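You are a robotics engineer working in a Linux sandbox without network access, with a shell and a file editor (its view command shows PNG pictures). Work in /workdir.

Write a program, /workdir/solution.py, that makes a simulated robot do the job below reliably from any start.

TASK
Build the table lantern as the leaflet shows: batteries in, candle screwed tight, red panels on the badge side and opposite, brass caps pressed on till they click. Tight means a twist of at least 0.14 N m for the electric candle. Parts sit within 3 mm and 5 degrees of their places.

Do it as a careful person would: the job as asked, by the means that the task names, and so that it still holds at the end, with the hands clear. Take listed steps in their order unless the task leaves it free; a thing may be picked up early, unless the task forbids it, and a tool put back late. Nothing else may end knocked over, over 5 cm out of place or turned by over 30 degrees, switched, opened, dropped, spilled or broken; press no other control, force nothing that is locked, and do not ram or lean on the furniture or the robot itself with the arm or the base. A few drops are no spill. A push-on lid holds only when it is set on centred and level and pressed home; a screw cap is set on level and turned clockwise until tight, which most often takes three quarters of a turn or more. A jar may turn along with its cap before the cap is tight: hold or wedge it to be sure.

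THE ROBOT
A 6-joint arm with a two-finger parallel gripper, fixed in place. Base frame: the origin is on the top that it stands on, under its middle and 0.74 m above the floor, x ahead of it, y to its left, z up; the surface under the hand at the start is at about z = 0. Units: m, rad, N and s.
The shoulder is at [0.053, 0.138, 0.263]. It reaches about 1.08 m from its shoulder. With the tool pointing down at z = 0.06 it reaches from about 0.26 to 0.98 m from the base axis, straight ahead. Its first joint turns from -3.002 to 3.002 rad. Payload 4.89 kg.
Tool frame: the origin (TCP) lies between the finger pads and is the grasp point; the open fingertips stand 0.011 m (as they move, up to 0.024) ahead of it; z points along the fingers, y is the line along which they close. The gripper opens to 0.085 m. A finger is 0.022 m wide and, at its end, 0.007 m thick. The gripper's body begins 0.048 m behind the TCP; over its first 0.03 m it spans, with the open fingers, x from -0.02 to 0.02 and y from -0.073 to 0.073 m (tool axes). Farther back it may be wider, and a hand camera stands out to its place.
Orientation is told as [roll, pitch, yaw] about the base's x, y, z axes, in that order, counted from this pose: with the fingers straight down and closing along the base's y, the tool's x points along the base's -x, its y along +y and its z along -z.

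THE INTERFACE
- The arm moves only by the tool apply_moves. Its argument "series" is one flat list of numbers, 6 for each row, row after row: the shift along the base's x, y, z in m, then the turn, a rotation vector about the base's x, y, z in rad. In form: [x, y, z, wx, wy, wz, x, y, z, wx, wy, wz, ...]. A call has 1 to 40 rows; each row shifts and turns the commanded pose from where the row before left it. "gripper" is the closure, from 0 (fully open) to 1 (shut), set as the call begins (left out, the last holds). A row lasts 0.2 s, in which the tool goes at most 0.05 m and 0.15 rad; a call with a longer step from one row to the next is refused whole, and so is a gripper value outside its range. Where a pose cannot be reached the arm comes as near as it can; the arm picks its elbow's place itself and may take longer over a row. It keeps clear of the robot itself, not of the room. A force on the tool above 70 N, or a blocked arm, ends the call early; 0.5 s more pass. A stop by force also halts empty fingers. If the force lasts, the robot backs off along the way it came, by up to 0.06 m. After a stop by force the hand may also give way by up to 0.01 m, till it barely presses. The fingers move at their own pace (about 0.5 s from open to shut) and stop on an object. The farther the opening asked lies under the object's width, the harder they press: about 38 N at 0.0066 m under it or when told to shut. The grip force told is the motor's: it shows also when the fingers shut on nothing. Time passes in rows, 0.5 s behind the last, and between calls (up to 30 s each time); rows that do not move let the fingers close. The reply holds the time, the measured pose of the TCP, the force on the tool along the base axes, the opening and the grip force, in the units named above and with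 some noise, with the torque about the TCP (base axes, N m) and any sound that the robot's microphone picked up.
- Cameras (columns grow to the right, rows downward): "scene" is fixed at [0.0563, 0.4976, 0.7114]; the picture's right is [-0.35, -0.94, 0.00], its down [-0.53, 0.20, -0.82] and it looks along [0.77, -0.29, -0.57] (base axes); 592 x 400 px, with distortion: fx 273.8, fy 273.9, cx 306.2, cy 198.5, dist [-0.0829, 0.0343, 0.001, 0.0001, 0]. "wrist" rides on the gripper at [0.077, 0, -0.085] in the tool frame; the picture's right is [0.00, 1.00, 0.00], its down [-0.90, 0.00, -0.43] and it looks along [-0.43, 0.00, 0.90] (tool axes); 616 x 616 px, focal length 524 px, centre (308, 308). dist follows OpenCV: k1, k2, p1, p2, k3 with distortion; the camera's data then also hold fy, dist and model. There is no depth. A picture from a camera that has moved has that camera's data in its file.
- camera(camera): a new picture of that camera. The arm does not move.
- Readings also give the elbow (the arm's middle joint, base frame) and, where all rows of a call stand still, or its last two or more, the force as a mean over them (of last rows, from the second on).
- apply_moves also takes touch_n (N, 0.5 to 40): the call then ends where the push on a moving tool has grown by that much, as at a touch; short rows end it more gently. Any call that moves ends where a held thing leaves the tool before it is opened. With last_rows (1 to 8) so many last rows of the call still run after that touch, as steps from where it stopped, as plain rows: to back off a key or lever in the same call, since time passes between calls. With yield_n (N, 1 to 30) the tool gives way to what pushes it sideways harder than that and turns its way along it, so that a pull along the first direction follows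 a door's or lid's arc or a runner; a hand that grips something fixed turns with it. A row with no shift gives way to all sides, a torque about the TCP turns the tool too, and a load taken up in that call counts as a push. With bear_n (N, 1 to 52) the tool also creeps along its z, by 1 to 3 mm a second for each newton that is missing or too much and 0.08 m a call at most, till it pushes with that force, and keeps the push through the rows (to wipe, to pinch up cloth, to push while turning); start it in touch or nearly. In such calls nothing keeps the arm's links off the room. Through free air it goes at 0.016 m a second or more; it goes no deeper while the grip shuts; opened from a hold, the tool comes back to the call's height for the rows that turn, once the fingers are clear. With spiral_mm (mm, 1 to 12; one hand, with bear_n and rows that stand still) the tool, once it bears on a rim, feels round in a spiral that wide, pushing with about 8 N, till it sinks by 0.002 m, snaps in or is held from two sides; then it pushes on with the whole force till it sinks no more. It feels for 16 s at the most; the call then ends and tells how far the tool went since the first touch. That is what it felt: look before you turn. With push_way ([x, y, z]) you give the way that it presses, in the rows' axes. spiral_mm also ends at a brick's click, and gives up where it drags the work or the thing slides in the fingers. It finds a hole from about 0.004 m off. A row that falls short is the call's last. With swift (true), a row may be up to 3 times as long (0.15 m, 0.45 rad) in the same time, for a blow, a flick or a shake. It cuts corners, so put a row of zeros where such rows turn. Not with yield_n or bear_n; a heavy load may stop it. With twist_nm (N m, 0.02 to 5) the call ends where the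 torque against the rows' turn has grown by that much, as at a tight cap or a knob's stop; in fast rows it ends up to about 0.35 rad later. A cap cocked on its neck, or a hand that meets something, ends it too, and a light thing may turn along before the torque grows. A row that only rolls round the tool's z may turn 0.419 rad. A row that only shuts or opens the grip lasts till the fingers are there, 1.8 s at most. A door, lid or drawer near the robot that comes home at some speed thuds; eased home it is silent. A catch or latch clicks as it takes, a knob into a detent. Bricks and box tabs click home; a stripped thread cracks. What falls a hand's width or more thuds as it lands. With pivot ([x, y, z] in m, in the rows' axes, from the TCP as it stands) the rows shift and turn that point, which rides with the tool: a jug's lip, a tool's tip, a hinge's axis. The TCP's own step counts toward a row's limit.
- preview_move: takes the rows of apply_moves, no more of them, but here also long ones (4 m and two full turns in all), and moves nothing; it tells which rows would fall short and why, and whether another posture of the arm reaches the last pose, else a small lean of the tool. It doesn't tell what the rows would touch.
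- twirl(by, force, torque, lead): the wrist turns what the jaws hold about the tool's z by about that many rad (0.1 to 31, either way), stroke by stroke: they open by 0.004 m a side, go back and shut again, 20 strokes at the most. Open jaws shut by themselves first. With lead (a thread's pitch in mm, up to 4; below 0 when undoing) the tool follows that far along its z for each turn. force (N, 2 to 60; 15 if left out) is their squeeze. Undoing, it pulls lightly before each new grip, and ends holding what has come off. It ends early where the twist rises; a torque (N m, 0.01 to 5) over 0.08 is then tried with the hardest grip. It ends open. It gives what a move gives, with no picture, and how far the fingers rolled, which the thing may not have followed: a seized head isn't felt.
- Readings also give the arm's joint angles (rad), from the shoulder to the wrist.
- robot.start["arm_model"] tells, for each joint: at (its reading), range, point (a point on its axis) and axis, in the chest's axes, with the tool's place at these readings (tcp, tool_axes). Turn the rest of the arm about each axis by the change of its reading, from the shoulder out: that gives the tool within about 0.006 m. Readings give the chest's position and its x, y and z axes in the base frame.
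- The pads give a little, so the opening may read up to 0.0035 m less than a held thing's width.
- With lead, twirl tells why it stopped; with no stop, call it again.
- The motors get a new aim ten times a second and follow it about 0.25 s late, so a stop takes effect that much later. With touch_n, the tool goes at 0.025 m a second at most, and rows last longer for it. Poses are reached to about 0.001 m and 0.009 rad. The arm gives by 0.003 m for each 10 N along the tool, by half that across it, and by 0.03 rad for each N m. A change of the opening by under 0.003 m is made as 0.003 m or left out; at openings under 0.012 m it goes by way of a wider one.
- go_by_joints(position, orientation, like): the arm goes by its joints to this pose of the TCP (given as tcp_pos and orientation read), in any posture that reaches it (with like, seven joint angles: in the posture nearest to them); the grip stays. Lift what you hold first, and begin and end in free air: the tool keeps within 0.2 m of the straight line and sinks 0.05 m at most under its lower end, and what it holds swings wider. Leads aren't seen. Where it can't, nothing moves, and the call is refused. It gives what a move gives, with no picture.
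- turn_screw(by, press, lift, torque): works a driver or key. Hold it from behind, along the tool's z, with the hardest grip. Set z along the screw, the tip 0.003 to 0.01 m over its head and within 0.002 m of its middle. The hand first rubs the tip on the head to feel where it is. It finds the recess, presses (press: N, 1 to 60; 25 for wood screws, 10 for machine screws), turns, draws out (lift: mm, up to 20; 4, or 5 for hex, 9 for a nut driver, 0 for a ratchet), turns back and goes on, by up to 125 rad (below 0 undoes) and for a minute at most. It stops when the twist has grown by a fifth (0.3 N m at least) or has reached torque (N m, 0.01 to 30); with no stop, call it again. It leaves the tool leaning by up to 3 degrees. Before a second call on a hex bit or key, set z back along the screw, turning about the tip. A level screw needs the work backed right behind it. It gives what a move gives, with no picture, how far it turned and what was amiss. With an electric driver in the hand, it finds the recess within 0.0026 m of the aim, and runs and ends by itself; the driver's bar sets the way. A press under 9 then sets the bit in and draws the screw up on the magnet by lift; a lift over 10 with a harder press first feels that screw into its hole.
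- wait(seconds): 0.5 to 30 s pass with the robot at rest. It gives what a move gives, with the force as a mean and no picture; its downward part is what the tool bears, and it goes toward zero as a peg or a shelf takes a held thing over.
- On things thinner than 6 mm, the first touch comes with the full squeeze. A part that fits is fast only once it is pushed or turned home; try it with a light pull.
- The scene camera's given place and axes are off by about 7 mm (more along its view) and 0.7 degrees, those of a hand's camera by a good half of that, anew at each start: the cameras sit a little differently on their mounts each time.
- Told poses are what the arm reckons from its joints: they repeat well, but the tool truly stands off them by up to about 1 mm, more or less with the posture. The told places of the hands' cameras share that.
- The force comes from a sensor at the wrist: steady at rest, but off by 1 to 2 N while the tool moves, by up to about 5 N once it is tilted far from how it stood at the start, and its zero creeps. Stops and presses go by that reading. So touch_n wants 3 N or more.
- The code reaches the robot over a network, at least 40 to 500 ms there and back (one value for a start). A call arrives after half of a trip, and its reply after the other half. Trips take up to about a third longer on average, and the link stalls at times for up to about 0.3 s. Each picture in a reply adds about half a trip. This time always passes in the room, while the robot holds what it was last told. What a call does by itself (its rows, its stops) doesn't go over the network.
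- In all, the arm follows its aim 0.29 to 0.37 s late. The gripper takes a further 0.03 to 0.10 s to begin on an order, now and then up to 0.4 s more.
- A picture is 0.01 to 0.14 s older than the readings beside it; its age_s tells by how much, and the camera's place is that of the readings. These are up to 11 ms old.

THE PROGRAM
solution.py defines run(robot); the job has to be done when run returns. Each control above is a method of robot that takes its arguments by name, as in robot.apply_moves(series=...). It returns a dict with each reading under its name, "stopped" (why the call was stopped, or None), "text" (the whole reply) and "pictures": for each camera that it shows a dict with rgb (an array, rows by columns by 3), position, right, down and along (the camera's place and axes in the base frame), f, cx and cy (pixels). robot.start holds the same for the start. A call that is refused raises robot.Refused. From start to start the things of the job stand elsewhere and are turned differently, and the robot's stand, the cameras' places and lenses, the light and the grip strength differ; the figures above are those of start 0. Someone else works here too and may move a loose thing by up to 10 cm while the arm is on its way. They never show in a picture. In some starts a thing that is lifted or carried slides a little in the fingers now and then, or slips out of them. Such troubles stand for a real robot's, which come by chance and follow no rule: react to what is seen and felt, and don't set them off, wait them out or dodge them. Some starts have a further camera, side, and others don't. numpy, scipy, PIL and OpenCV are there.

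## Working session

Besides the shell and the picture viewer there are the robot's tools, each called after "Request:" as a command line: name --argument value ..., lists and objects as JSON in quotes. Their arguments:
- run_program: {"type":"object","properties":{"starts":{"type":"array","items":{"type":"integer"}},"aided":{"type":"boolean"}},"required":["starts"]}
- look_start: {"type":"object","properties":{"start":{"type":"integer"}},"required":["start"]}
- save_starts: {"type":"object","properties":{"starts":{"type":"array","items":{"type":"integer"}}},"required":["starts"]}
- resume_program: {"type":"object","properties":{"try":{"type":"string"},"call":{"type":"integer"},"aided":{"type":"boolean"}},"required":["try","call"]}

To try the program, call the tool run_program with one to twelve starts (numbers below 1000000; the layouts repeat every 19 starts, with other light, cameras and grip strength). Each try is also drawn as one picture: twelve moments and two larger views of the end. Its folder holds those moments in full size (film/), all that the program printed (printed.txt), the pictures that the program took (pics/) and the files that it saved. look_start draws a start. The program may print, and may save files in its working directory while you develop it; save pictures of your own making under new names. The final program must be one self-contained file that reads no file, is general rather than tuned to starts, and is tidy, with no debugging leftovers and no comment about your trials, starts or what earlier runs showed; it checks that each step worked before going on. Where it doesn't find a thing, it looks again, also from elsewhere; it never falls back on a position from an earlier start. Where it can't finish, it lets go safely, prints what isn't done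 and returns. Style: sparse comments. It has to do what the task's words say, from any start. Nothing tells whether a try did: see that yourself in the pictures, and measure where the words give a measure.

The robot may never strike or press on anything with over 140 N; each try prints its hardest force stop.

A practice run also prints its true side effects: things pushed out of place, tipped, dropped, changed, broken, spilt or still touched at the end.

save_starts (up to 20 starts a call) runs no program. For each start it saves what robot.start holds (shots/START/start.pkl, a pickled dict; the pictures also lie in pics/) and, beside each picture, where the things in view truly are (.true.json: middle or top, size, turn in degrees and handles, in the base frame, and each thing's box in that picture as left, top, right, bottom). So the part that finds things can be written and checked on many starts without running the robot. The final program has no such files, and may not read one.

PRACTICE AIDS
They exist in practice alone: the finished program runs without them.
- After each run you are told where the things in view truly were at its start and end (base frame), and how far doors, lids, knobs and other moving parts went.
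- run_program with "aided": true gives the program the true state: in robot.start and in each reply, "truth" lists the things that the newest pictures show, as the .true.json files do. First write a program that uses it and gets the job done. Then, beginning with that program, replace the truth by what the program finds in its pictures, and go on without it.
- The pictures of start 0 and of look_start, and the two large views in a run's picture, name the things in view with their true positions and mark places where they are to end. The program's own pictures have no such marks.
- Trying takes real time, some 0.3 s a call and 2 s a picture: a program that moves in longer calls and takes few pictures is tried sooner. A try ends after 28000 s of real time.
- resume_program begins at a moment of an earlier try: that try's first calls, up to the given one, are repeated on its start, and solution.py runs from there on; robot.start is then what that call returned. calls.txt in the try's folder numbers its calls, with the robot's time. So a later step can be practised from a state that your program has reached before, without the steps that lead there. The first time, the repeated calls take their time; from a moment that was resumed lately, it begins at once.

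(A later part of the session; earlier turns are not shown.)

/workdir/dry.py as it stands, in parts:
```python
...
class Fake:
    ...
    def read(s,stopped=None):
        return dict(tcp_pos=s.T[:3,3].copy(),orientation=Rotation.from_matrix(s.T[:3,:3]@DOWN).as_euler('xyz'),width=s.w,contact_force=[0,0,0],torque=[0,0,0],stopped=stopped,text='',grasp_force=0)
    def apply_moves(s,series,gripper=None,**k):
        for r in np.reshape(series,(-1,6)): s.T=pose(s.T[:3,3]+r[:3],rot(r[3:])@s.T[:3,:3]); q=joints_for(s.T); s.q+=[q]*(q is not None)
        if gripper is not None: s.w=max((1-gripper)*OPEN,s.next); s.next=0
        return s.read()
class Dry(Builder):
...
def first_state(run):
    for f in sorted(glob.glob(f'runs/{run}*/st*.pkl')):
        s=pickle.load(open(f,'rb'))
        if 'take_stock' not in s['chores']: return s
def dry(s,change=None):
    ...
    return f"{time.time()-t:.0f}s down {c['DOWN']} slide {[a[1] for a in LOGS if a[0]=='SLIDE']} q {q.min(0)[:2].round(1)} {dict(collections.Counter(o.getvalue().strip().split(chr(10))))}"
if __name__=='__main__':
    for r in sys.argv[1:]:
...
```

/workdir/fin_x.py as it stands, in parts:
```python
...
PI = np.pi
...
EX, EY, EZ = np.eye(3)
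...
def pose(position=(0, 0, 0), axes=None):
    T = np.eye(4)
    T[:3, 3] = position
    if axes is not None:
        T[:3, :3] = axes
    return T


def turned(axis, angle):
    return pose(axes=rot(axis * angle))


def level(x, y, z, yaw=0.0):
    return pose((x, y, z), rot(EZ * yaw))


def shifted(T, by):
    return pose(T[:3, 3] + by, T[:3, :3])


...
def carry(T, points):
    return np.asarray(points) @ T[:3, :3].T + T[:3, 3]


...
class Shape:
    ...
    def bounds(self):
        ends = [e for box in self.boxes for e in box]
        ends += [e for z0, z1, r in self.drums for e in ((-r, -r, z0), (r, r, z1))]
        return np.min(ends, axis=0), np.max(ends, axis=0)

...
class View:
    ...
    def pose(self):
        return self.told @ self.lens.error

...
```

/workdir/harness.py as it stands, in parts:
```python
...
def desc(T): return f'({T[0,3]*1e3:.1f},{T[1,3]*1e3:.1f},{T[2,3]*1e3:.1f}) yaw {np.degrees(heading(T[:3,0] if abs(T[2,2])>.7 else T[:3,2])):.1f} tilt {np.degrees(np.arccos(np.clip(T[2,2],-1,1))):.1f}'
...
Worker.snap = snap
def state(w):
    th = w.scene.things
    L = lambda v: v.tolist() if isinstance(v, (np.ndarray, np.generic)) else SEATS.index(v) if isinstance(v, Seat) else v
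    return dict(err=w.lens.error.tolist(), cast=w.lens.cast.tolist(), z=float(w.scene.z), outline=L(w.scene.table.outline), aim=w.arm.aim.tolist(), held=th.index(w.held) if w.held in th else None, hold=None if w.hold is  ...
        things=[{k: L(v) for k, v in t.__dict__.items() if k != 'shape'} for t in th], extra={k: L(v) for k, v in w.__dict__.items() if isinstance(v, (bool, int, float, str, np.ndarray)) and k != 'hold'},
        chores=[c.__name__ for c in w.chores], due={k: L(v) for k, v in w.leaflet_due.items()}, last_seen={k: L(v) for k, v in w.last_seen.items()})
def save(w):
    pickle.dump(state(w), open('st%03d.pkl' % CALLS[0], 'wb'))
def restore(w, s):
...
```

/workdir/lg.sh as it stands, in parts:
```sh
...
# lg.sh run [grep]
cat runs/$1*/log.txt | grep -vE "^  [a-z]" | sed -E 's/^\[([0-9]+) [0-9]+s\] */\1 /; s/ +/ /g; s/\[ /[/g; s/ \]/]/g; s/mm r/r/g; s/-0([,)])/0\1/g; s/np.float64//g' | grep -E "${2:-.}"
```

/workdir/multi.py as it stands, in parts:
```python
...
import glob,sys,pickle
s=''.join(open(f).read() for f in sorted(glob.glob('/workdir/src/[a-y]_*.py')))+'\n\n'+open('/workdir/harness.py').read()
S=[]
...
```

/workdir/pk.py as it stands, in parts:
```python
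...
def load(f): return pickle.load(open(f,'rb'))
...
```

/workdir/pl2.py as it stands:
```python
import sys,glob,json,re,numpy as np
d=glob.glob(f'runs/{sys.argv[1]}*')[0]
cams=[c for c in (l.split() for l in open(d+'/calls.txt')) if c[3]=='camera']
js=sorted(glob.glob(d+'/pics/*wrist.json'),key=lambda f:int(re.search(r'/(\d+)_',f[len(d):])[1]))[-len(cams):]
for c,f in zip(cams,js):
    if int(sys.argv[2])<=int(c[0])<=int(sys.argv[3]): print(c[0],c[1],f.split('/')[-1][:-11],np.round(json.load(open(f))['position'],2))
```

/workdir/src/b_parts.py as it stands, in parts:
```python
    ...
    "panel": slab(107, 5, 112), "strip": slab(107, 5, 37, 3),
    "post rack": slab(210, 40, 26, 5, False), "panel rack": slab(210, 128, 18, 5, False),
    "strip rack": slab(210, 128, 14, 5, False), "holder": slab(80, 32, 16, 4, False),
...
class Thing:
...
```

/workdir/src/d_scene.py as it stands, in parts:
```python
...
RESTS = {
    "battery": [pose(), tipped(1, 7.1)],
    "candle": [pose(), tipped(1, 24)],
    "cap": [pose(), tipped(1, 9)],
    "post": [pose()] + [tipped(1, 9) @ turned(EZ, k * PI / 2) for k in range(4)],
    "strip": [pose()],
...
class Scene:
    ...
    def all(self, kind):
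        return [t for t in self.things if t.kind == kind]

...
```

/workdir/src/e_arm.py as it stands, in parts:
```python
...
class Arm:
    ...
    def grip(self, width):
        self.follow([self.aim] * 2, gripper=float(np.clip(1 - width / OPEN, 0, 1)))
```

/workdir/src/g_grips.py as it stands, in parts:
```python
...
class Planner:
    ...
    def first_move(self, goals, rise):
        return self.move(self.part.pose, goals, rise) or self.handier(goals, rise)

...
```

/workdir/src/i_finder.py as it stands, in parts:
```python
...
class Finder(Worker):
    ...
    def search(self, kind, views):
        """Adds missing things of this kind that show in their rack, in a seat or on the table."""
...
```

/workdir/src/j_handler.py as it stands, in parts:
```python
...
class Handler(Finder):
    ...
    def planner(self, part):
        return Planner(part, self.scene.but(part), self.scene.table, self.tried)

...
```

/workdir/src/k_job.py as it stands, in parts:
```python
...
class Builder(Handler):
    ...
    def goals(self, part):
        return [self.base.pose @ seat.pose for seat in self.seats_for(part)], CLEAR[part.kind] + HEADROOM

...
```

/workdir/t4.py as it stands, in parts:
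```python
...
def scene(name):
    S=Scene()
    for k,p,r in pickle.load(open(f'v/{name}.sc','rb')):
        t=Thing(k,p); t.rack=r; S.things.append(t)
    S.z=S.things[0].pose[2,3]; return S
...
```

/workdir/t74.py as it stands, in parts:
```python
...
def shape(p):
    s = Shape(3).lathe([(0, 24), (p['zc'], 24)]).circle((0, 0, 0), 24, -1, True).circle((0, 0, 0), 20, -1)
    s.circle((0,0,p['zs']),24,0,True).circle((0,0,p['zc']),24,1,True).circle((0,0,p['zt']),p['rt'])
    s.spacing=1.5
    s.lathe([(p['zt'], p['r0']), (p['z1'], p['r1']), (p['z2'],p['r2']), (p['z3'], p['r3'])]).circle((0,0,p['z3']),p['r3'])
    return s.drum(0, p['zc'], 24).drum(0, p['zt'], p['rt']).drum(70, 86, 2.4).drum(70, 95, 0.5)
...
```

View /workdir/v/a.png

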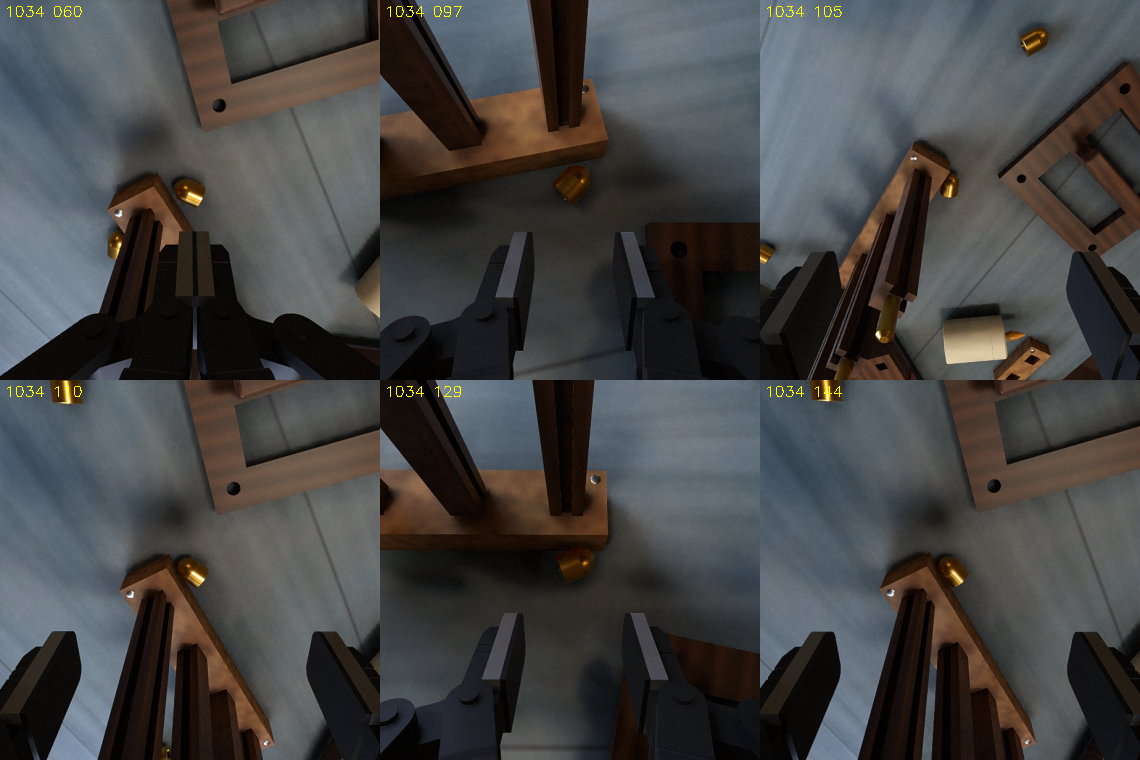

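```bash
cd /workdir && cat > solution.py <<'EOF'
def run(robot):
    print({k: robot.start[k] for k in ('width', 'tcp_pos', 'orientation', 'grasp_force', 'contact_force')})
    r = robot.apply_moves(series=[0, 0, .005, 0, 0, 0] * 4)
    print(r['width'], r['stopped'])
EOF
cat runs/0[3-9]*/printed.txt 2>/dev/null | grep -o "the [a-z]* slipped out\|missed the [a-z]*\|the [a-z]* has turned in" | sort | uniq -c; for d in runs/0[5-9]*; do [ -f $d/log.txt ] && awk '/TAKE/{k=$4} /SLID /{print k,$4,$5}' $d/log.txt; done | sort | head -70
```

```text
     14 missed the cap
      2 missed the frame
      1 missed the leaflet
      6 missed the strip
      4 the battery slipped out
      2 the candle slipped out
     57 the cap slipped out
      3 the frame slipped out
     36 the panel slipped out
     17 the post slipped out
     29 the strip slipped out
candle d(-3.6,-0.1,21.6)mm r(-7,-375,-11)
candle d(2.7,-0.3,16.8)mm r(-0,-99,-1)
candle d(4.6,-0.2,13.3)mm r(0,-105,0)
candle d(5.6,-0.2,13.0)mm r(1,-111,1)
candle d(6.0,-0.3,12.1)mm r(1,-53,0)
candle d(7.4,-0.1,8.1)mm r(1,-51,1)
panel d(-0.2,-0.3,4.9)mm r(1,-10,-1)
panel d(-0.3,-0.4,3.7)mm r(-0,-6,1)
panel d(-0.3,0.0,-4.4)mm r(0,161,-1)
panel d(-3.0,-0.1,15.3)mm r(-0,-35,0)
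panel d(0.1,-0.0,-0.7)mm r(1,222,-1)
panel d(0.3,-0.1,21.0)mm r(2,8,-2)
panel d(0.6,0.1,5.9)mm r(-4,12,1)
panel d(0.7,0.1,-1.7)mm r(-2,169,-0)
panel d(1.2,0.1,1.9)mm r(-2,-5,-0)
panel d(1.8,-0.0,19.4)mm r(-3,5,-1)
post d(-0.2,-0.1,13.4)mm r(-4,-3,0)
post d(-0.2,0.0,7.2)mm r(-1,5,-0)
post d(-0.5,-0.2,12.6)mm r(-2,-4,-0)
post d(0.0,-0.1,2.1)mm r(-0,-4,-0)
post d(0.1,0.0,15.1)mm r(2,-12,-0)
post d(0.5,-0.0,3.0)mm r(-3,9,1)
post d(2.7,-0.3,15.4)mm r(-3,-30,-0)
strip d(-0.0,-0.2,6.7)mm r(1,-116,-4)
strip d(-0.1,-0.5,1.1)mm r(0,-15,4)
strip d(-0.2,-0.1,-1.7)mm r(0,-244,-3)
strip d(-0.8,-0.3,5.1)mm r(0,-33,-1)
strip d(-1.2,-0.3,2.8)mm r(2,-25,-6)
strip d(-2.2,0.1,3.7)mm r(0,-42,-0)
strip d(-3.1,0.2,14.9)mm r(1,-95,-4)
strip d(0.0,-0.2,-2.3)mm r(1,-20,-2)
strip d(0.4,-0.1,-3.2)mm r(1,32,-2)
strip d(1.8,-0.0,-3.6)mm r(1,43,3)
strip d(2.2,-0.4,-4.5)mm r(-2,56,3)
```

Request:
resume_program --try "092_start1034" --call 78

```text
start 1034: the program ran to its end; ended at 242 s after 1 calls; force stops 0; side effects: none; picture: runs/093_start1034/film.png
truly, at the start (base frame, m): lantern base middle [0.683, -0.299, 0.048], turned 142.0 degrees; lantern battery middle [0.844, -0.232, 0.045], turned -56.0 degrees; lantern battery middle [0.881, -0.187, 0.045], turned 140.0 degrees; grooved post middle [0.59, -0.148, 0.122], turned 90.0 degrees; grooved post middle [0.59, -0.092, 0.122], turned 180.0 degrees; grooved post middle [0.59, -0.038, 0.122], turned 90.0 degrees; grooved post middle [0.59, 0.017, 0.122], turned 0.0 degrees; red paper panel middle [0.63, -0.665, 0.08], turned 180.0 degrees; lattice strip middle [0.795, -0.662, 0.043], turned 180.0 degrees; blue paper panel middle [0.63, -0.61, 0.08], turned -180.0 degrees; lattice strip middle [0.795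, -0.607, 0.043], turned 180.0 degrees; red paper panel middle [0.63, -0.555, 0.08], turned 180.0 degrees; lattice strip middle [0.795, -0.552, 0.043], turned 180.0 degrees; blue paper panel middle [0.63, -0.495, 0.08], turned -180.0 degrees; lattice strip middle [0.795, -0.497, 0.043], turned 180.0 degrees; lantern top frame middle [0.744, 0.11, 0.045], turned -12.0 degrees
truly, at the end (base frame, m): lantern base middle [0.683, -0.299, 0.048], turned 142.0 degrees; lantern battery middle [0.844, -0.232, 0.045], turned -56.0 degrees; grooved post middle [0.59, -0.148, 0.122], turned 90.0 degrees; grooved post middle [0.59, -0.092, 0.122], turned 180.0 degrees; grooved post middle [0.59, -0.038, 0.122], turned 90.0 degrees; grooved post middle [0.59, 0.017, 0.122], turned 0.0 degrees; red paper panel middle [0.63, -0.665, 0.08], turned 180.0 degrees; lattice strip middle [0.795, -0.662, 0.043], turned 180.0 degrees; blue paper panel middle [0.63, -0.61, 0.08], turned -180.0 degrees; lattice strip middle [0.795, -0.607, 0.043], turned 180.0 degrees; red paper panel middle [0.63, -0.555, 0.08], turned 180.0 degrees; lattice strip middle [0.795, -0.552, 0.043], turned 180.0 degrees; blue paper panel middle [0.63, -0.495, 0.08], turned -180.0 degrees; lattice strip middle [0.795, -0.497, 0.043], turned 180.0 degrees; lantern top frame middle [0.744, 0.11, 0.045], turned -12.0 degrees; electric candle middle [0.76, -0.121, 0.044], turned 39.0 degrees
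{'width': 0.0, 'tcp_pos': [0.646, 0.0115, 0.0517], 'orientation': [0.0, 0.726, -0.204], 'grasp_force': 35.0, 'contact_force': [5.8, 0.0, 11.9]}
0.0 stopped in row 4: the held thing left the tool; the commanded pose is now the measured one
```

```bash
cd /workdir && cat src/f_worker.py; python3 pl2.py 092_start1035 330 560 | awk '{printf "%s | ", $0} END{print ""}'
```

```text
# ---------------------------------------------------------------- moving and looking

CAMERA, GAZE = np.array([0.077, 0.0, -0.085]), unit(np.array([-0.43, 0.0, 0.9]))
# stages of survey poses: distance from the arm's axis, pitch of the tool, bearings in degrees
SURVEY = (((0.40, 0.44, (17, 50)), (0.60, 0.12, (45, 27, 9))),
          ((0.60, 0.12, (-9, -27)),),
          ((0.60, 0.12, (-45,)), (0.40, 0.44, (-50, -17))))


def bearing(point):
    return heading(point - SHOULDER)


class Worker:
    """The arm with its camera and what is known of the things around it."""

    def __init__(self, robot):
        self.arm, self.lens, self.scene = Arm(robot), Lens(), Scene((), Table())
        self.held, self.hold = None, None

    def space(self, *ignored):
        load = carry(self.hold, self.held.shape.cloud) if self.held else NO_LOAD
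        return Space(self.scene.but(self.held, *ignored), self.scene.z, self.arm.width, load)

    def go(self, T):
        space = self.space()
        route = space.route(self.arm.aim, T) or space.winding_route(self.arm.aim, T)
        if route is None:
            raise Blocked("no free way for the arm")
        legs = [joint_line(a, b) for a, b in zip(route, route[1:])]
        self.arm.fly([P for leg in legs for P in leg + leg[-1:]][:-1])

    def withdraw(self):
        spot = self.arm.aim[:3, 3]
        for T in (self.arm.aim, pose(spot, rot(EZ * bearing(spot)) @ DOWN)):
            if raised(T, 0.42, True) is not None:
                return self.go(tool_at(raised(T, 0.42, True)))
        raise Blocked("no free way up")

    def open_to(self, width):
        """Sets the opening of the empty fingers, first rising clear of anything that they would meet."""
        if Space(self.scene.things, self.scene.z, width).gap(self.arm.aim) < 0.004:
            self.withdraw()
        self.arm.grip(width)

    def snap(self):
        picture = self.arm.robot.camera(camera="wrist")["pictures"]["wrist"]
        if self.held:
            self.held.pose = self.arm.tool @ self.hold
        return View(picture, self.lens, self.arm.tool, self.arm.width, [copy.copy(self.held)] if self.held else [])

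    def look(self, points, distance, earlier=(), ignored=(), slant=0.0):
        """A view of the points from a free place, and from another side than the earlier views."""
        target, space, here = points.mean(0), self.space(), joints_for(self.arm.aim)
        others, options = self.scene.but(self.held, *ignored), []
        for far, lean, yaw in itertools.product((1, 1.3, 1.7), (0, 0.3, 0.6), np.arange(12) * PI / 6):
            axes = rot(EZ * bearing(target)) @ rot(-EY * lean) @ rot(EZ * yaw) @ rot(-EY * slant) @ DOWN
            eye = target - far * distance * axes @ GAZE
            T = pose(eye - axes @ CAMERA, axes)
            q = joints_for(T)
            if q is not None:
                alike = max((unit(target - v.pose[:3, 3]) @ axes @ GAZE for v in earlier), default=0)
                travel = 0 if here is None else np.abs(q - here).max()
                hidden = covered(eye, points, others).mean()
                options.append((far + lean + 0.1 * travel + 4 * hidden + 8 * max(alike - 0.8, 0), T))
        for _, T in sorted(options, key=lambda o: o[0]):
            if space.gap(T) > 0.015 and space.route(self.arm.aim, T):
                self.go(T)
                return self.snap()
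        raise Blocked("no place to look from")

    def survey(self, arcs, offset):
        """Views of the work area from above, from those poses that are free."""
        views = []
        for radius, pitch, bearings in arcs:
            for angle in np.radians(bearings) + offset:
                spot = SHOULDER[:2] + radius * np.array([np.cos(angle), np.sin(angle)])
                T = pose((*spot, 0.42), rot(EZ * angle) @ rot(EY * pitch) @ DOWN)
                if self.space().gap(T) > 0.005 and self.space().route(self.arm.aim, T):
                    self.go(T)
                    views.append(self.snap())
        return views
342 882.5 385 [ 0.28 -0.22  0.5 ] | 344 885.0 387 [0.25 0.02 0.5 ] | 347 891.4 390 [ 0.66 -0.04  0.22] | 353 908.5 397 [ 0.7  -0.3   0.37] | 360 923.2 404 [ 0.82 -0.11  0.13] | 367 937.5 411 [ 0.79 -0.12  0.32] | 369 941.3 413 [ 0.95 -0.23  0.32] | 371 944.7 415 [ 0.66 -0.18  0.28] | 373 949.1 417 [ 0.53 -0.05  0.28] | 375 956.3 420 [ 0.77 -0.38  0.32] | 377 960.9 422 [ 0.58 -0.26  0.28] | 379 965.5 424 [ 0.45 -0.12  0.28] | 381 968.4 426 [ 0.69 -0.11  0.27] | 383 972.9 428 [ 0.83 -0.23  0.27] | 385 979.1 430 [ 0.61 -0.18  0.27] | 387 982.9 432 [ 0.45 -0.12  0.28] | 389 987.5 434 [ 0.58 -0.26  0.28] | 393 995.8 438 [0.39 0.16 0.53] | 395 998.3 440 [0.25 0.31 0.53] | 397 1000.5 442 [0.38 0.43 0.51] | 399 1002.8 444 [0.5  0.31 0.51] | 401 1005.1 446 [0.57 0.16 0.51] | 403 1007.4 449 [ 0.6  -0.    0.51] | 405 1009.6 451 [ 0.57 -0.17  0.51] | 407 1011.9 453 [ 0.49 -0.32  0.51] | 409 1014.2 455 [ 0.34 -0.24  0.53] | 411 1016.7 457 [ 0.42 -0.05  0.53] | 413 1022.8 459 [0.49 0.01 0.25] | 415 1027.3 461 [0.45 0.19 0.25] | 418 1037.6 464 [ 0.46 -0.59  0.16] | 425 1050.8 471 [ 0.47 -0.62  0.32] | 427 1055.4 473 [ 0.28 -0.48  0.32] | 429 1057.6 475 [ 0.35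 -0.51  0.25] | 431 1062.1 478 [ 0.35 -0.69  0.25] | 434 1068.0 481 [ 0.27 -0.62  0.16] | 441 1081.2 488 [ 0.27 -0.61  0.32] | 443 1085.9 490 [ 0.47 -0.49  0.32] | 445 1088.2 492 [ 0.42 -0.55  0.25] | 447 1092.5 494 [ 0.4  -0.73  0.25] | 450 1098.7 497 [ 0.49 -0.63  0.16] | 457 1120.7 505 [ 0.61 -0.22  0.35] | 463 1133.3 511 [ 0.64 -0.37  0.37] | 474 1154.9 522 [0.46 0.19 0.18] | 480 1172.5 528 [ 0.55 -0.48  0.34] | 486 1186.0 535 [ 0.63 -0.33  0.37] | 497 1208.3 546 [ 0.56 -0.25  0.21] | 502 1224.2 551 [0.7  0.13 0.18] | 508 1236.5 557 [0.78 0.18 0.16] | 515 1257.6 565 [ 0.72 -0.27  0.35] | 521 1270.1 571 [ 0.74 -0.42  0.37] | 537 1305.5 587 [ 0.29 -0.21  0.5 ] | 539 1308.0 590 [ 0.25 -0.03  0.5 ] | 542 1315.2 593 [ 0.65 -0.57  0.17] | 545 1321.8 596 [ 0.67 -0.52  0.32] | 547 1328.6 598 [ 0.84 -0.57  0.34] | 549 1331.8 600 [ 0.8  -0.45  0.31] | 551 1340.6 602 [ 0.69 -0.69  0.33] | 555 1350.2 606 [0.42 0.05 0.53] | 557 1352.7 608 [0.34 0.24 0.53] | 559 1355.0 610 [0.49 0.32 0.51] | 
```

View /workdir/runs/092_start1035/film.png

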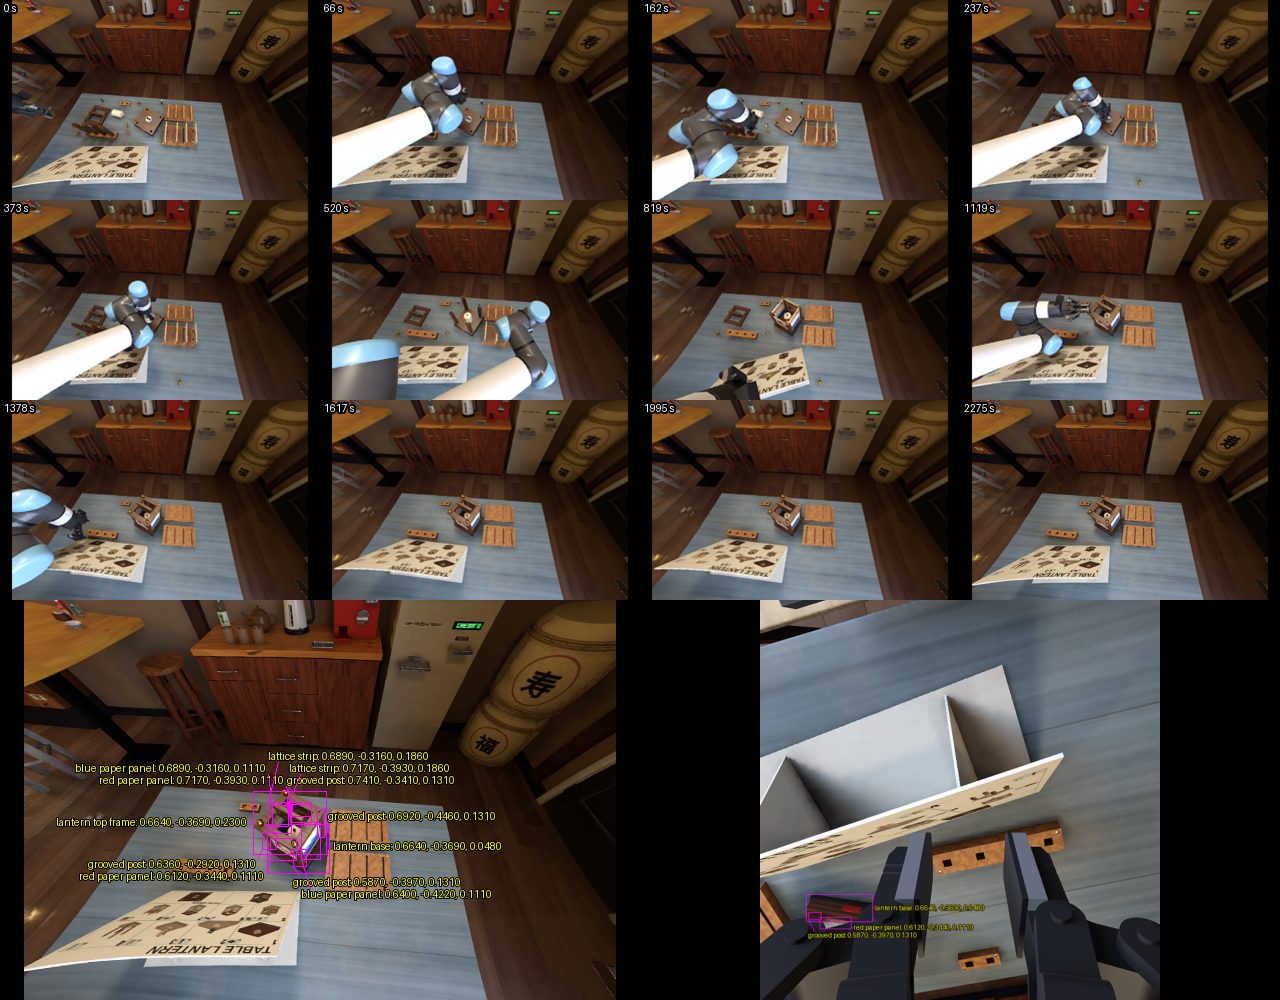

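```bash
cd /workdir && cat > t84.py <<'EOF'
import glob,re,os,numpy as np
np.set_printoptions(suppress=True)
for d in sorted(glob.glob('runs/0[3-9]*')):
    if not os.path.exists(d+'/log.txt') or not os.path.exists(d+'/raw.txt'): continue
    L=open(d+'/log.txt').read().splitlines(); R={int(l.split()[0]):l for l in open(d+'/raw.txt') if l[:1].isdigit()}
    for i,l in enumerate(L):
        m=re.search(r'TAKE cap \(([-\d.]+),([-\d.]+)',l)
        if m: st=np.array([float(m[1]),float(m[2])])
        if 'SETBACK the cap slipped' in l:
            n=int(l[1:].split()[0]); r=next((R[k] for k in range(n,n-4,-1) if k in R and 'left the tool' in R[k]),None)
            if r is None: print(d,n,'no stop'); continue
            p=np.array(re.search(r' t [\d.]+ \[([^\]]*)\]',r)[1].split(),float); row=re.search(r'row (\d+)',r)[1]
            f=None
            for x in L[i+1:]:
                m=re.search(r"search cap \['\(([-\d.]+),([-\d.]+),([-\d.]+)",x)
                if m: f=np.array([float(m[1]),float(m[2]),float(m[3])]); break
                if 'TAKE' in x: break
            print(d[5:],n,'row',row,'/',r.split()[2],'from',st.round(),'at',p.round(),'found',None if f is None else ((f-p)[:2].round(),round(np.linalg.norm((f-p)[:2])),f[2]))
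EOF
python3 t84.py | sed 's/array//g; s/np.float64//g'; grep -n "class Table" -A50 src/d_scene.py; python3 pl2.py 083_start1028 330 420 | head -20; cat runs/08*_start1028/printed.txt | head -5
```

```text
043_start128 75 row 6 / 35 from [ 596. -217.] at [ 658. -242.  260.] found (([ -73., -107.]), 130, (28.3))
runs/044_start132 483 no stop
runs/044_start132 501 no stop
runs/044_start132 628 no stop
runs/044_start134 495 no stop
runs/044_start134 642 no stop
runs/044_start135 464 no stop
044_start135 479 row 6 / 6 from [681. 165.] at [693. 169.  75.] found (([49.,  2.]), 49, (28.1))
runs/044_start135 497 no stop
044_start135 513 row 8 / 29 from [ 754. -209.] at [ 768. -207.  371.] found (([-9.,  2.]), 9, (28.1))
runs/044_start135 569 no stop
runs/044_start136 461 no stop
044_start136 509 row 12 / 40 from [681.   5.] at [716. -19. 246.] found (([80., 27.]), 84, (29.1))
044_start136 536 row 22 / 40 from [681.   5.] at [ 732. -109.  257.] found (([-37.,  16.]), 40, (29.1))
045_start138 357 row 5 / 32 from [670.  50.] at [683.  40. 237.] found (([16.,  7.]), 18, (20.1))
045_start138 418 row 5 / 30 from [ 687. -446.] at [ 695. -452.  259.] found (([118.,  16.]), 120, (29.1))
045_start138 445 row 6 / 23 from [665. 101.] at [678. 123. 228.] found (([38., 62.]), 73, (29.1))
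046_start142 371 row 15 / 24 from [ 804. -271.] at [ 679. -355.  340.] found (([ 22., 250.]), 251, (28.8))
046_start142 453 row 17 / 28 from [ 569. -227.] at [649. -35.  66.] found (([ -2., -42.]), 42, (28.8))
046_start142 469 row 7 / 16 from [647. -76.] at [660.   8.  72.] found (([  1., -15.]), 15, (28.8))
047_start150 471 row 10 / 27 from [ 632. -253.] at [ 634. -254.  366.] found (([162.,  41.]), 167, (28.9))
047_start150 580 row 19 / 30 from [665. 101.] at [ 681. -289.  377.] found (([-126.,  135.]), 184, (54.9))
047_start152 434 row 4 / 30 from [436. 174.] at [440. 175. 200.] found (([-17.,   2.]), 17, (9.1))
runs/048_start158 409 no stop
048_start170 73 row 4 / 26 from [ 869. -362.] at [ 875. -346.  222.] found (([ -1., -24.]), 25, (19.9))
048_start170 426 row 7 / 7 from [518.  42.] at [530.  63.  77.] found (([27., 21.]), 35, (28.9))
048_start170 442 row 11 / 32 from [ 667. -204.] at [ 680. -107.   70.] found (([-39., -60.]), 72, (28.9))
048_start170 492 row 20 / 27 from [670. 100.] at [ 753. -236.  279.] found (([-57.,   5.]), 57, (28.9))
runs/053_start177 508 no stop
053_start177 579 row 6 / 6 from [ 579. -249.] at [ 571. -259.   72.] found (([ 9., 12.]), 15, (29.2))
053_start179 78 row 4 / 6 from [631.   9.] at [642.  13.  60.] found (([-20.,   6.]), 21, (28.5))
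053_start179 94 row 10 / 28 from [ 500. -157.] at [509. -67. 175.] found (([  51., -122.]), 133, (28.5))
053_start182 401 row 23 / 40 from [718. 140.] at [681. -75. 296.] found (([  -2., -119.]), 119, (20.5))
054_start183 85 row 6 / 34 from [ 571. -165.] at [ 593. -181.  318.] found (([14., 23.]), 27, (29.1))
054_start184 395 row 14 / 32 from [490.  -8.] at [519. -67. 311.] found (([-104.,  -13.]), 104, (28.4))
054_start186 435 row 6 / 6 from [496.  15.] at [513.  12.  73.] found (([-18.,   7.]), 19, (28.7))
runs/055_start190 417 no stop
169:class Table:
170-    def __init__(self):
171-        self.z, self.outline = 0.0, None
172-
173-    def grid(self, step):
174-        x, y = np.meshgrid(*(np.arange(low, high, step) for low, high in zip(*WORK_AREA)))
175-        return np.dstack([x, y, 0 * x + self.z])
176-
177-    def find_outline(self, views, things):
178-        """Takes the table for the rectangle round the things and the bare patches that border on them."""
179-        grid, votes = self.grid(0.01), 0
180-        points = grid.reshape(-1, 3)
181-        for view in views:
182-            votes = votes + view.sees(points, things) * np.where(bare(sample(view.tints, view.project(points))), 1, -1)
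183-        clear = cv2.erode((votes > 0).reshape(grid.shape[:2]).astype(np.uint8), None)
184-        patches = cv2.connectedComponents(clear)[1].ravel()
185-        taken = np.concatenate([carry(t.pose, t.shape.cloud) for t in things if t.kind != "leaflet"])
186-        bordering = patches[(patches > 0) & (cdist(points, taken[::10]).min(1) < 0.05)]
187-        top = np.r_[taken, points[np.isin(patches, bordering)]]
188-        self.outline = cv2.boxPoints(cv2.minAreaRect(top[:, :2].astype(np.float32)))
189-
190-    def spots(self, inset):
191-        return np.array([spot for spot in self.grid(0.02).reshape(-1, 3) if self.inset(spot) > inset])
192-
193-    def inset(self, point):
194-        return cv2.pointPolygonTest(self.outline, (float(point[0]), float(point[1])), True)
195-
196-
197-class Scene:
198-    def __init__(self, things, table):
199-        self.things, self.table = list(things), table
200-
201-    @property
202-    def z(self):
203-        return self.table.z
204-
205-    def all(self, kind):
206-        return [t for t in self.things if t.kind == kind]
207-
208-    def but(self, *left_out):
209-        return [t for t in self.things if t not in left_out]
210-
211-    def find_base(self, plan, lens):
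212-        """The base, or None. Its look from several places also gives a first idea of how the camera sits."""
213-        shape, fits = SHAPES["base"], []
214-        places = [T for z in np.arange(-0.04, 0.061, 0.02) for T in plan.matches(shape, level(0, 0, z), PI / 2, 2)]
215-        for T, a in itertools.product(places, (0, PI / 2)):
216-            lens.error = np.eye(4)
217-            found = fit(shape, T @ turned(EZ, a), plan.views, (0.01, 0.01, 0.02, 0, 0, 0.1), reach=0.01, lens=lens)
218-            fits.append((found.score * (found.count > 150), found.pose, lens.error))
219-        score, T, lens.error = max(fits, key=lambda f: f[0])
setback: stopped in row 5: the held thing left the tool; the commanded pose is now the measured one
setback: the cap slipped out of the fingers
setback: a cap is not to be found
setback: the cap slipped out of the fingers
setback: the lantern does not show where it wasTraceback (most recent call last):
  File "/workdir/pl2.py", line 2, in <module>
    d=glob.glob(f'runs/{sys.argv[1]}*')[0]
      ~~~~~~~~~~~~~~~~~~~~~~~~~~~~~~~~~^^^
IndexError: list index out of range
```

```bash
cd /workdir && grep -l "missed the cap" runs/*/printed.txt | tr '\n' ' '; echo; for f in $(grep -l "missed the cap" runs/0[4-9]*/log.txt); do echo $f; grep -B4 "missed the cap" $f | grep "TAKE\|gripped" | cut -c1-150; done; echo ROUGH; for f in runs/0[4-9]*/log.txt; do awk -v f=$f '/TAKE cap/{c=$10; t=$0} /gripped/{if(c>1.9) print f, c, $4, $5, $7,$8,$9,$10; c=0}' $f; done
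```

```text
runs/025_start38/printed.txt runs/026_start56/printed.txt runs/044_start135/printed.txt runs/044_start136/printed.txt runs/045_start139/printed.txt runs/045_start141/printed.txt runs/047_start150/printed.txt runs/048_start154/printed.txt runs/050_start154/printed.txt runs/052_start174/printed.txt runs/053_start177/printed.txt runs/056_start1004/printed.txt runs/092_start1034/printed.txt 
runs/044_start135/log.txt
[544 2109s] TAKE cap (650.6,88.0,28.1) yaw 83.5 tilt 90.0 0.859 [0.23 0.83 1.61 2.13 2.29 2.03]
[549 2122s]   gripped 0 d(-0.2,-0.3,-0.4)mm r(-0,-0,-6) [-0.9 -0.8  3.2] 31.4
runs/044_start136/log.txt
[371 1350s] TAKE cap (812.1,-294.6,29.1) yaw -25.3 tilt 90.0 1.06 [-0.53  1.14  0.78  1.76  1.59 -0.09]
[376 1370s]   gripped 0 d(-0.9,1.1,-0.5)mm r(-2,-2,1) [-1.  -0.5 -1. ] 23.6
runs/045_start139/log.txt
[365 1256s] TAKE cap (713.5,-196.8,29.3) yaw 82.4 tilt 90.0 0.859 [-0.2   0.9   1.61  2.57  2.34  1.47]
[370 1266s]   gripped 0 d(-2.4,0.7,1.3)mm r(-2,3,1) [-0.7  0.8  1.4] 22.4
runs/045_start141/log.txt
[87 380s] TAKE cap (499.7,-155.7,29.6) yaw 174.2 tilt 90.0 2.36 [-0.5   0.52  2.43  3.22  1.82 -2.42]
[92 391s]   gripped 0 d(-0.7,0.4,-0.3)mm r(4,-3,1) [-0.6  0.2 -1. ] 30.1
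runs/047_start150/log.txt
[62 333s] TAKE cap (368.0,-22.6,28.9) yaw -19.2 tilt 90.0 2.82 [0.05 0.59 2.62 3.24 2.3  1.53]
[67 343s]   gripped 0 d(0.2,-0.1,0.9)mm r(3,1,-1) [-5.   2.6 -0.3] 26.1
[392 1045s] TAKE cap (632.4,-253.6,28.9) yaw 33.9 tilt 90.0 1.02 [-0.61  0.69  1.77  2.46  1.57  1.94]
[428 1112s] TAKE cap (632.6,-253.2,28.9) yaw 34.2 tilt 90.0 1.03 [-0.61  0.69  1.77  2.46  1.57  1.93]
runs/048_start154/log.txt
[382 1073s] TAKE cap (681.0,164.8,29.4) yaw 30.0 tilt 90.0 1 [0.16 1.14 0.83 1.24 1.82 2.87]
[387 1082s]   gripped 0 d(-1.1,0.1,0.1)mm r(-3,-1,-5) [0.2 0.2 1.5] 29.9
runs/050_start154/log.txt
[382 872s] TAKE cap (681.0,164.8,29.4) yaw 30.0 tilt 90.0 0.528 [0.12 0.86 1.34 1.86 1.72 2.76]
[387 880s]   gripped 0 d(0.4,-0.9,-0.3)mm r(-5,-1,-4) [0.  0.  1.1] 29.6
runs/052_start174/log.txt
[61 301s] TAKE cap (819.7,-350.8,29.0) yaw 152.8 tilt 90.0 0.05 [-0.61  0.95  1.39  2.71  1.52 -0.13]
[66 309s]   gripped 0 d(-0.5,-0.7,0.7)mm r(-3,-1,-7) [-0.2  2.1 -0.7] 30
runs/053_start177/log.txt
[60 330s] TAKE cap (579.7,-423.0,29.2) yaw -88.7 tilt 90.0 2.32 [-0.8   0.86  1.37  2.    1.81  2.35]
[66 343s]   gripped 0 d(0.9,-0.2,-0.1)mm r(-0,-3,-1) [0.8 0.6 0.4] 31
ROUGH
runs/043_start131/log.txt 2.82 0.0231 d(-0.1,-0.2,0.9)mm [-1.2 -1.9 -0.7] 36.3
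runs/044_start135/log.txt 2.29 0.0172 d(-0.1,-0.4,0.2)mm [-0.8 -0.5 0.2] 38.8
runs/044_start135/log.txt 2.44 0.0216 d(0.6,-0.6,-0.4)mm [-0.7 -0.5 0. ]
runs/045_start137/log.txt 2.37 0.0235 d(-0.0,6.1,-1.7)mm [-24. 4.5 7.7] 38.2
runs/045_start140/log.txt 2.51 0.0235 d(-0.3,-0.5,-0.8)mm [0.5 1.1 0.6] 31.8
runs/045_start141/log.txt 3 0.0236 d(0.3,0.1,-0.4)mm [1.6 1.3 2. ]
runs/045_start141/log.txt 2.62 0.0236 d(0.0,1.0,0.4)mm [-0.9 -0.2 -0.7] 39.7
runs/045_start141/log.txt 2.36 0 d(-0.7,0.4,-0.3)mm [-0.6 0.2 -1. ]
runs/045_start141/log.txt 2.32 0.024 d(-0.3,-0.0,-0.1)mm [ 0.6 0.7 -0.5]
runs/046_start143/log.txt 2.15 0.0241 d(0.2,1.0,-0.1)mm [0.2 0.3 1. ]
runs/046_start145/log.txt 2.46 0.0239 d(0.0,-0.4,-0.7)mm [-1.1 1.3 1.5] 29.6
runs/047_start150/log.txt 2.82 0 d(0.2,-0.1,0.9)mm [-5. 2.6 -0.3] 26.1
runs/047_start150/log.txt 2.94 0.0171 d(-0.2,0.5,0.3)mm [ 0.8 -2.4 2.4]
runs/048_start158/log.txt 2.32 0.0221 d(0.4,0.3,0.2)mm [-0.7 0.8 0.2] 32.1
runs/048_start169/log.txt 2.81 0.023 d(0.5,0.1,0.5)mm [-0.2 0.1 0.5] 31.9
runs/048_start170/log.txt 2.32 0.022 d(0.3,0.4,0.1)mm [-0.3 0.2 0.4] 30
runs/052_start175/log.txt 2.36 0.0241 d(0.4,-0.8,-0.5)mm [-0.5 -0.1 0.1] 32
runs/053_start177/log.txt 2.32 0 d(0.9,-0.2,-0.1)mm [0.8 0.6 0.4] 31
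runs/053_start178/log.txt 2.51 0.0235 d(0.9,-0.2,0.1)mm [ 1. -0.7 0.3]
runs/053_start179/log.txt 2.54 0.0236 d(-0.7,-0.6,0.8)mm [ 0.2 -1.7 0.7]
runs/053_start179/log.txt 2.93 0.0224 d(-0.6,-0.1,-0.5)mm [1.1 0.2 1.4] 31.9
runs/053_start179/log.txt 2.36 0.0239 d(-0.5,0.2,0.0)mm [-1.8 -1.3 1.6] 31.8
runs/053_start179/log.txt 2.8 0.0209 d(-0.3,0.4,-0.3)mm [1.3 1.2 2.3] 31.9
runs/053_start179/log.txt 2.32 0.022 d(1.7,1.3,0.7)mm [ 0.7 -0.4 0.8]
runs/053_start181/log.txt 2.16 0.0241 d(-0.0,0.4,-0.6)mm [-0.4 0.4 0.4] 41.2
runs/054_start183/log.txt 2.49 0.0241 d(-0.1,0.3,-0.3)mm [ 0.2 -0.8 1.5]
runs/055_start190/log.txt 2.42 0.0239 d(-2.0,0.3,-1.0)mm [-0.4 1. 0.7] 37.8
runs/055_start191/log.txt 2.29 0.0175 d(0.9,-1.9,-0.2)mm [-0.3 -0.1 1.1] 37.6
runs/055_start202/log.txt 2.01 0.018 d(0.6,0.1,-0.2)mm [-0.5 0.2 0.9] 34.4
runs/055_start202/log.txt 2.45 0.018 d(0.4,-0.0,-0.3)mm [-0.8 0.2 0.2] 34.3
runs/058_start1011/log.txt 2.37 0.0239 d(-0.4,0.2,-0.7)mm [ 0.1 -0.2 0.3]
```

```bash
cd /workdir && grep -n "def cap_shape" -A10 src/b_parts.py; grep -n "def battery_shape" -A8 src/b_parts.py; grep -n "def fingertip" -A6 src/*.py; grep -n "^RESTS" -B3 -A14 src/*.py; cat > t85.py <<'EOF'
from dry import *
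class Stop(BaseException): pass
def at_caps(run):
    keep=[]
    def change(w):
        f0=w.fetch
        def f(kind):
            if kind=='cap': keep.append(w); raise Stop
            f0(kind)
        w.fetch=f
    try: dry(first_state(run),change)
    except Stop: pass
    return keep[0]
_h=open('harness.py').read(); exec(_h[_h.index('def state'):_h.index('def save')])
def cap_worker(run):
    f=f'capst_{run}.pkl'
    if not os.path.exists(f): pickle.dump(state(at_caps(run)),open(f,'wb'))
    s=pickle.load(open(f,'rb')); w=Dry(Fake(np.array(s['aim']))); restore(w,s); return w
if __name__=='__main__':
    w=cap_worker(sys.argv[1]); w.scene.things=[t for t in w.scene.things if t.kind not in('cap','leaflet')]
    cap=Thing('cap',pose()); w.scene.things.append(cap)
    lying=[T for T in RESTS['cap'] if abs(T[2,2])<.5][0]
    rack=w.scene.all('post rack')[0]
    for k in range(4):
        along,out=np.roll(rack.shape.bounds[1][:2],k)
        if along<.05: continue
        wall=rack.pose@turned(EZ,k*PI/2)@pose((0,out,0)); wall=max((wall@pose((s*.085,0,0)) for s in (1,-1)),key=lambda T:T[1,3]); res=[]
        for yaw in np.arange(24)*PI/12:
            T=level(0,0,0,yaw)@lying; T=shifted(T,(0,.0005-carry(T,cap.shape.cloud)[:,1].min(),0)); cap.pose=wall@T
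            t=time.time(); m=w.planner(cap).first_move(*w.goals(cap)); res.append(f'{m.grip.cost:.1f}/{m.grip.width*1e3:.0f}' if m else '--')
        print(desc(wall),*res,round(time.time()-t,1),flush=True)
EOF
python3 t85.py 053_start179
```

```text
53:def cap_shape():
54-    dome = [(12.2 + 8.9 * np.sin(a), 8.9 * np.cos(a)) for a in np.linspace(0, 1.55, 12)]
55-    s = Shape(1.5).lathe([(0, 8.9)] + dome).circle((0, 0, 0), 8.9, -1, True).circle((0, 0, 0), 4, -1)
56-    return s.circle((0, 0, 12), 8.9, 0, True).drum(0, 13, 8.9).drum(0, 18, 6.5).drum(0, 20.7, 2.5)
57-
58-
59-def battery_shape():
60-    s = Shape(1.6).lathe([(0, 6.95), (48.6, 6.85)]).circle((0, 0, 0), 6.9, -1, True).circle((0, 0, 34.8), 6.85, 0, True)
61-    s.circle((0, 0, 48.9), 6.55, 1, True).circle((0, 0, 50.1), 2.4, 1, True)
62-    return s.drum(0, 48.9, 6.85).drum(0, 50.3, 2.5)
63-
59:def battery_shape():
60-    s = Shape(1.6).lathe([(0, 6.95), (48.6, 6.85)]).circle((0, 0, 0), 6.9, -1, True).circle((0, 0, 34.8), 6.85, 0, True)
61-    s.circle((0, 0, 48.9), 6.55, 1, True).circle((0, 0, 50.1), 2.4, 1, True)
62-    return s.drum(0, 48.9, 6.85).drum(0, 50.3, 2.5)
63-
64-
65-def leaflet_shape():
66-    """The sheet leans back from its lower edge on the x axis toward +y."""
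67-    low, high = np.array([0, 0, 5]), np.array([0, 149, 264])
src/b_parts.py:136:def fingertip(width):
src/b_parts.py-137-    """How far the fingertips stand ahead of the TCP at this opening."""
src/b_parts.py-138-    return np.sqrt(0.057 ** 2 - (width / 2 - 0.0061) ** 2) - 0.0327
src/b_parts.py-139-
src/b_parts.py-140-
src/b_parts.py-141-@functools.cache
src/b_parts.py-142-def hand_shape(width):
src/d_scene.py-45-
src/d_scene.py-46-
src/d_scene.py-47-# the ways in which a part can be put down and gripped again, the upright one first
src/d_scene.py:48:RESTS = {
src/d_scene.py-49-    "battery": [pose(), tipped(1, 7.1)],
src/d_scene.py-50-    "candle": [pose(), tipped(1, 24)],
src/d_scene.py-51-    "cap": [pose(), tipped(1, 9)],
src/d_scene.py-52-    "post": [pose()] + [tipped(1, 9) @ turned(EZ, k * PI / 2) for k in range(4)],
src/d_scene.py-53-    "strip": [pose()],
src/d_scene.py-54-    "panel": [pose()],
src/d_scene.py-55-    "frame": [pose(), tipped(0.7, 65), tipped(0.7, 65) @ turned(EZ, PI / 2)],
src/d_scene.py-56-}
src/d_scene.py-57-# the colour that gives a round thing away, and how far up its axis it lies
src/d_scene.py-58-CUES = {"battery": [(green, 0.017)], "cap": [(brassy, 0.009)], "candle": [(brassy, 0.08), (creamy, 0.035)]}
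src/d_scene.py-59-
src/d_scene.py-60-GLYPH = (".#..........", ".##########.", ".....####...", "....#######.", ".##########.", "..#.#######.",
src/d_scene.py-61-         "..####..###.", "..#########.", ".##########.", ".#..#######.", ".#..#######.")
src/d_scene.py-62-
(570.1,19.7,19.5) yaw 90.0 tilt 0.0 2.0/24 2.0/24 2.0/24 2.0/24 2.0/21 1.3/18 1.3/18 1.3/18 -- 2.4/24 -- -- 2.7/21 -- -- 2.7/24 -- 1.8/18 0.8/18 2.7/21 2.0/24 2.0/24 2.0/24 2.0/21 2.8
(610.1,19.7,19.5) yaw -90.0 tilt 0.0 -- -- 2.7/24 2.4/24 2.7/21 1.9/18 1.3/18 1.3/18 2.0/21 2.0/24 2.0/24 2.0/24 2.0/24 2.0/21 2.0/24 2.0/24 2.0/24 1.1/18 0.8/18 1.1/18 -- 2.7/24 -- -- 0.3
```

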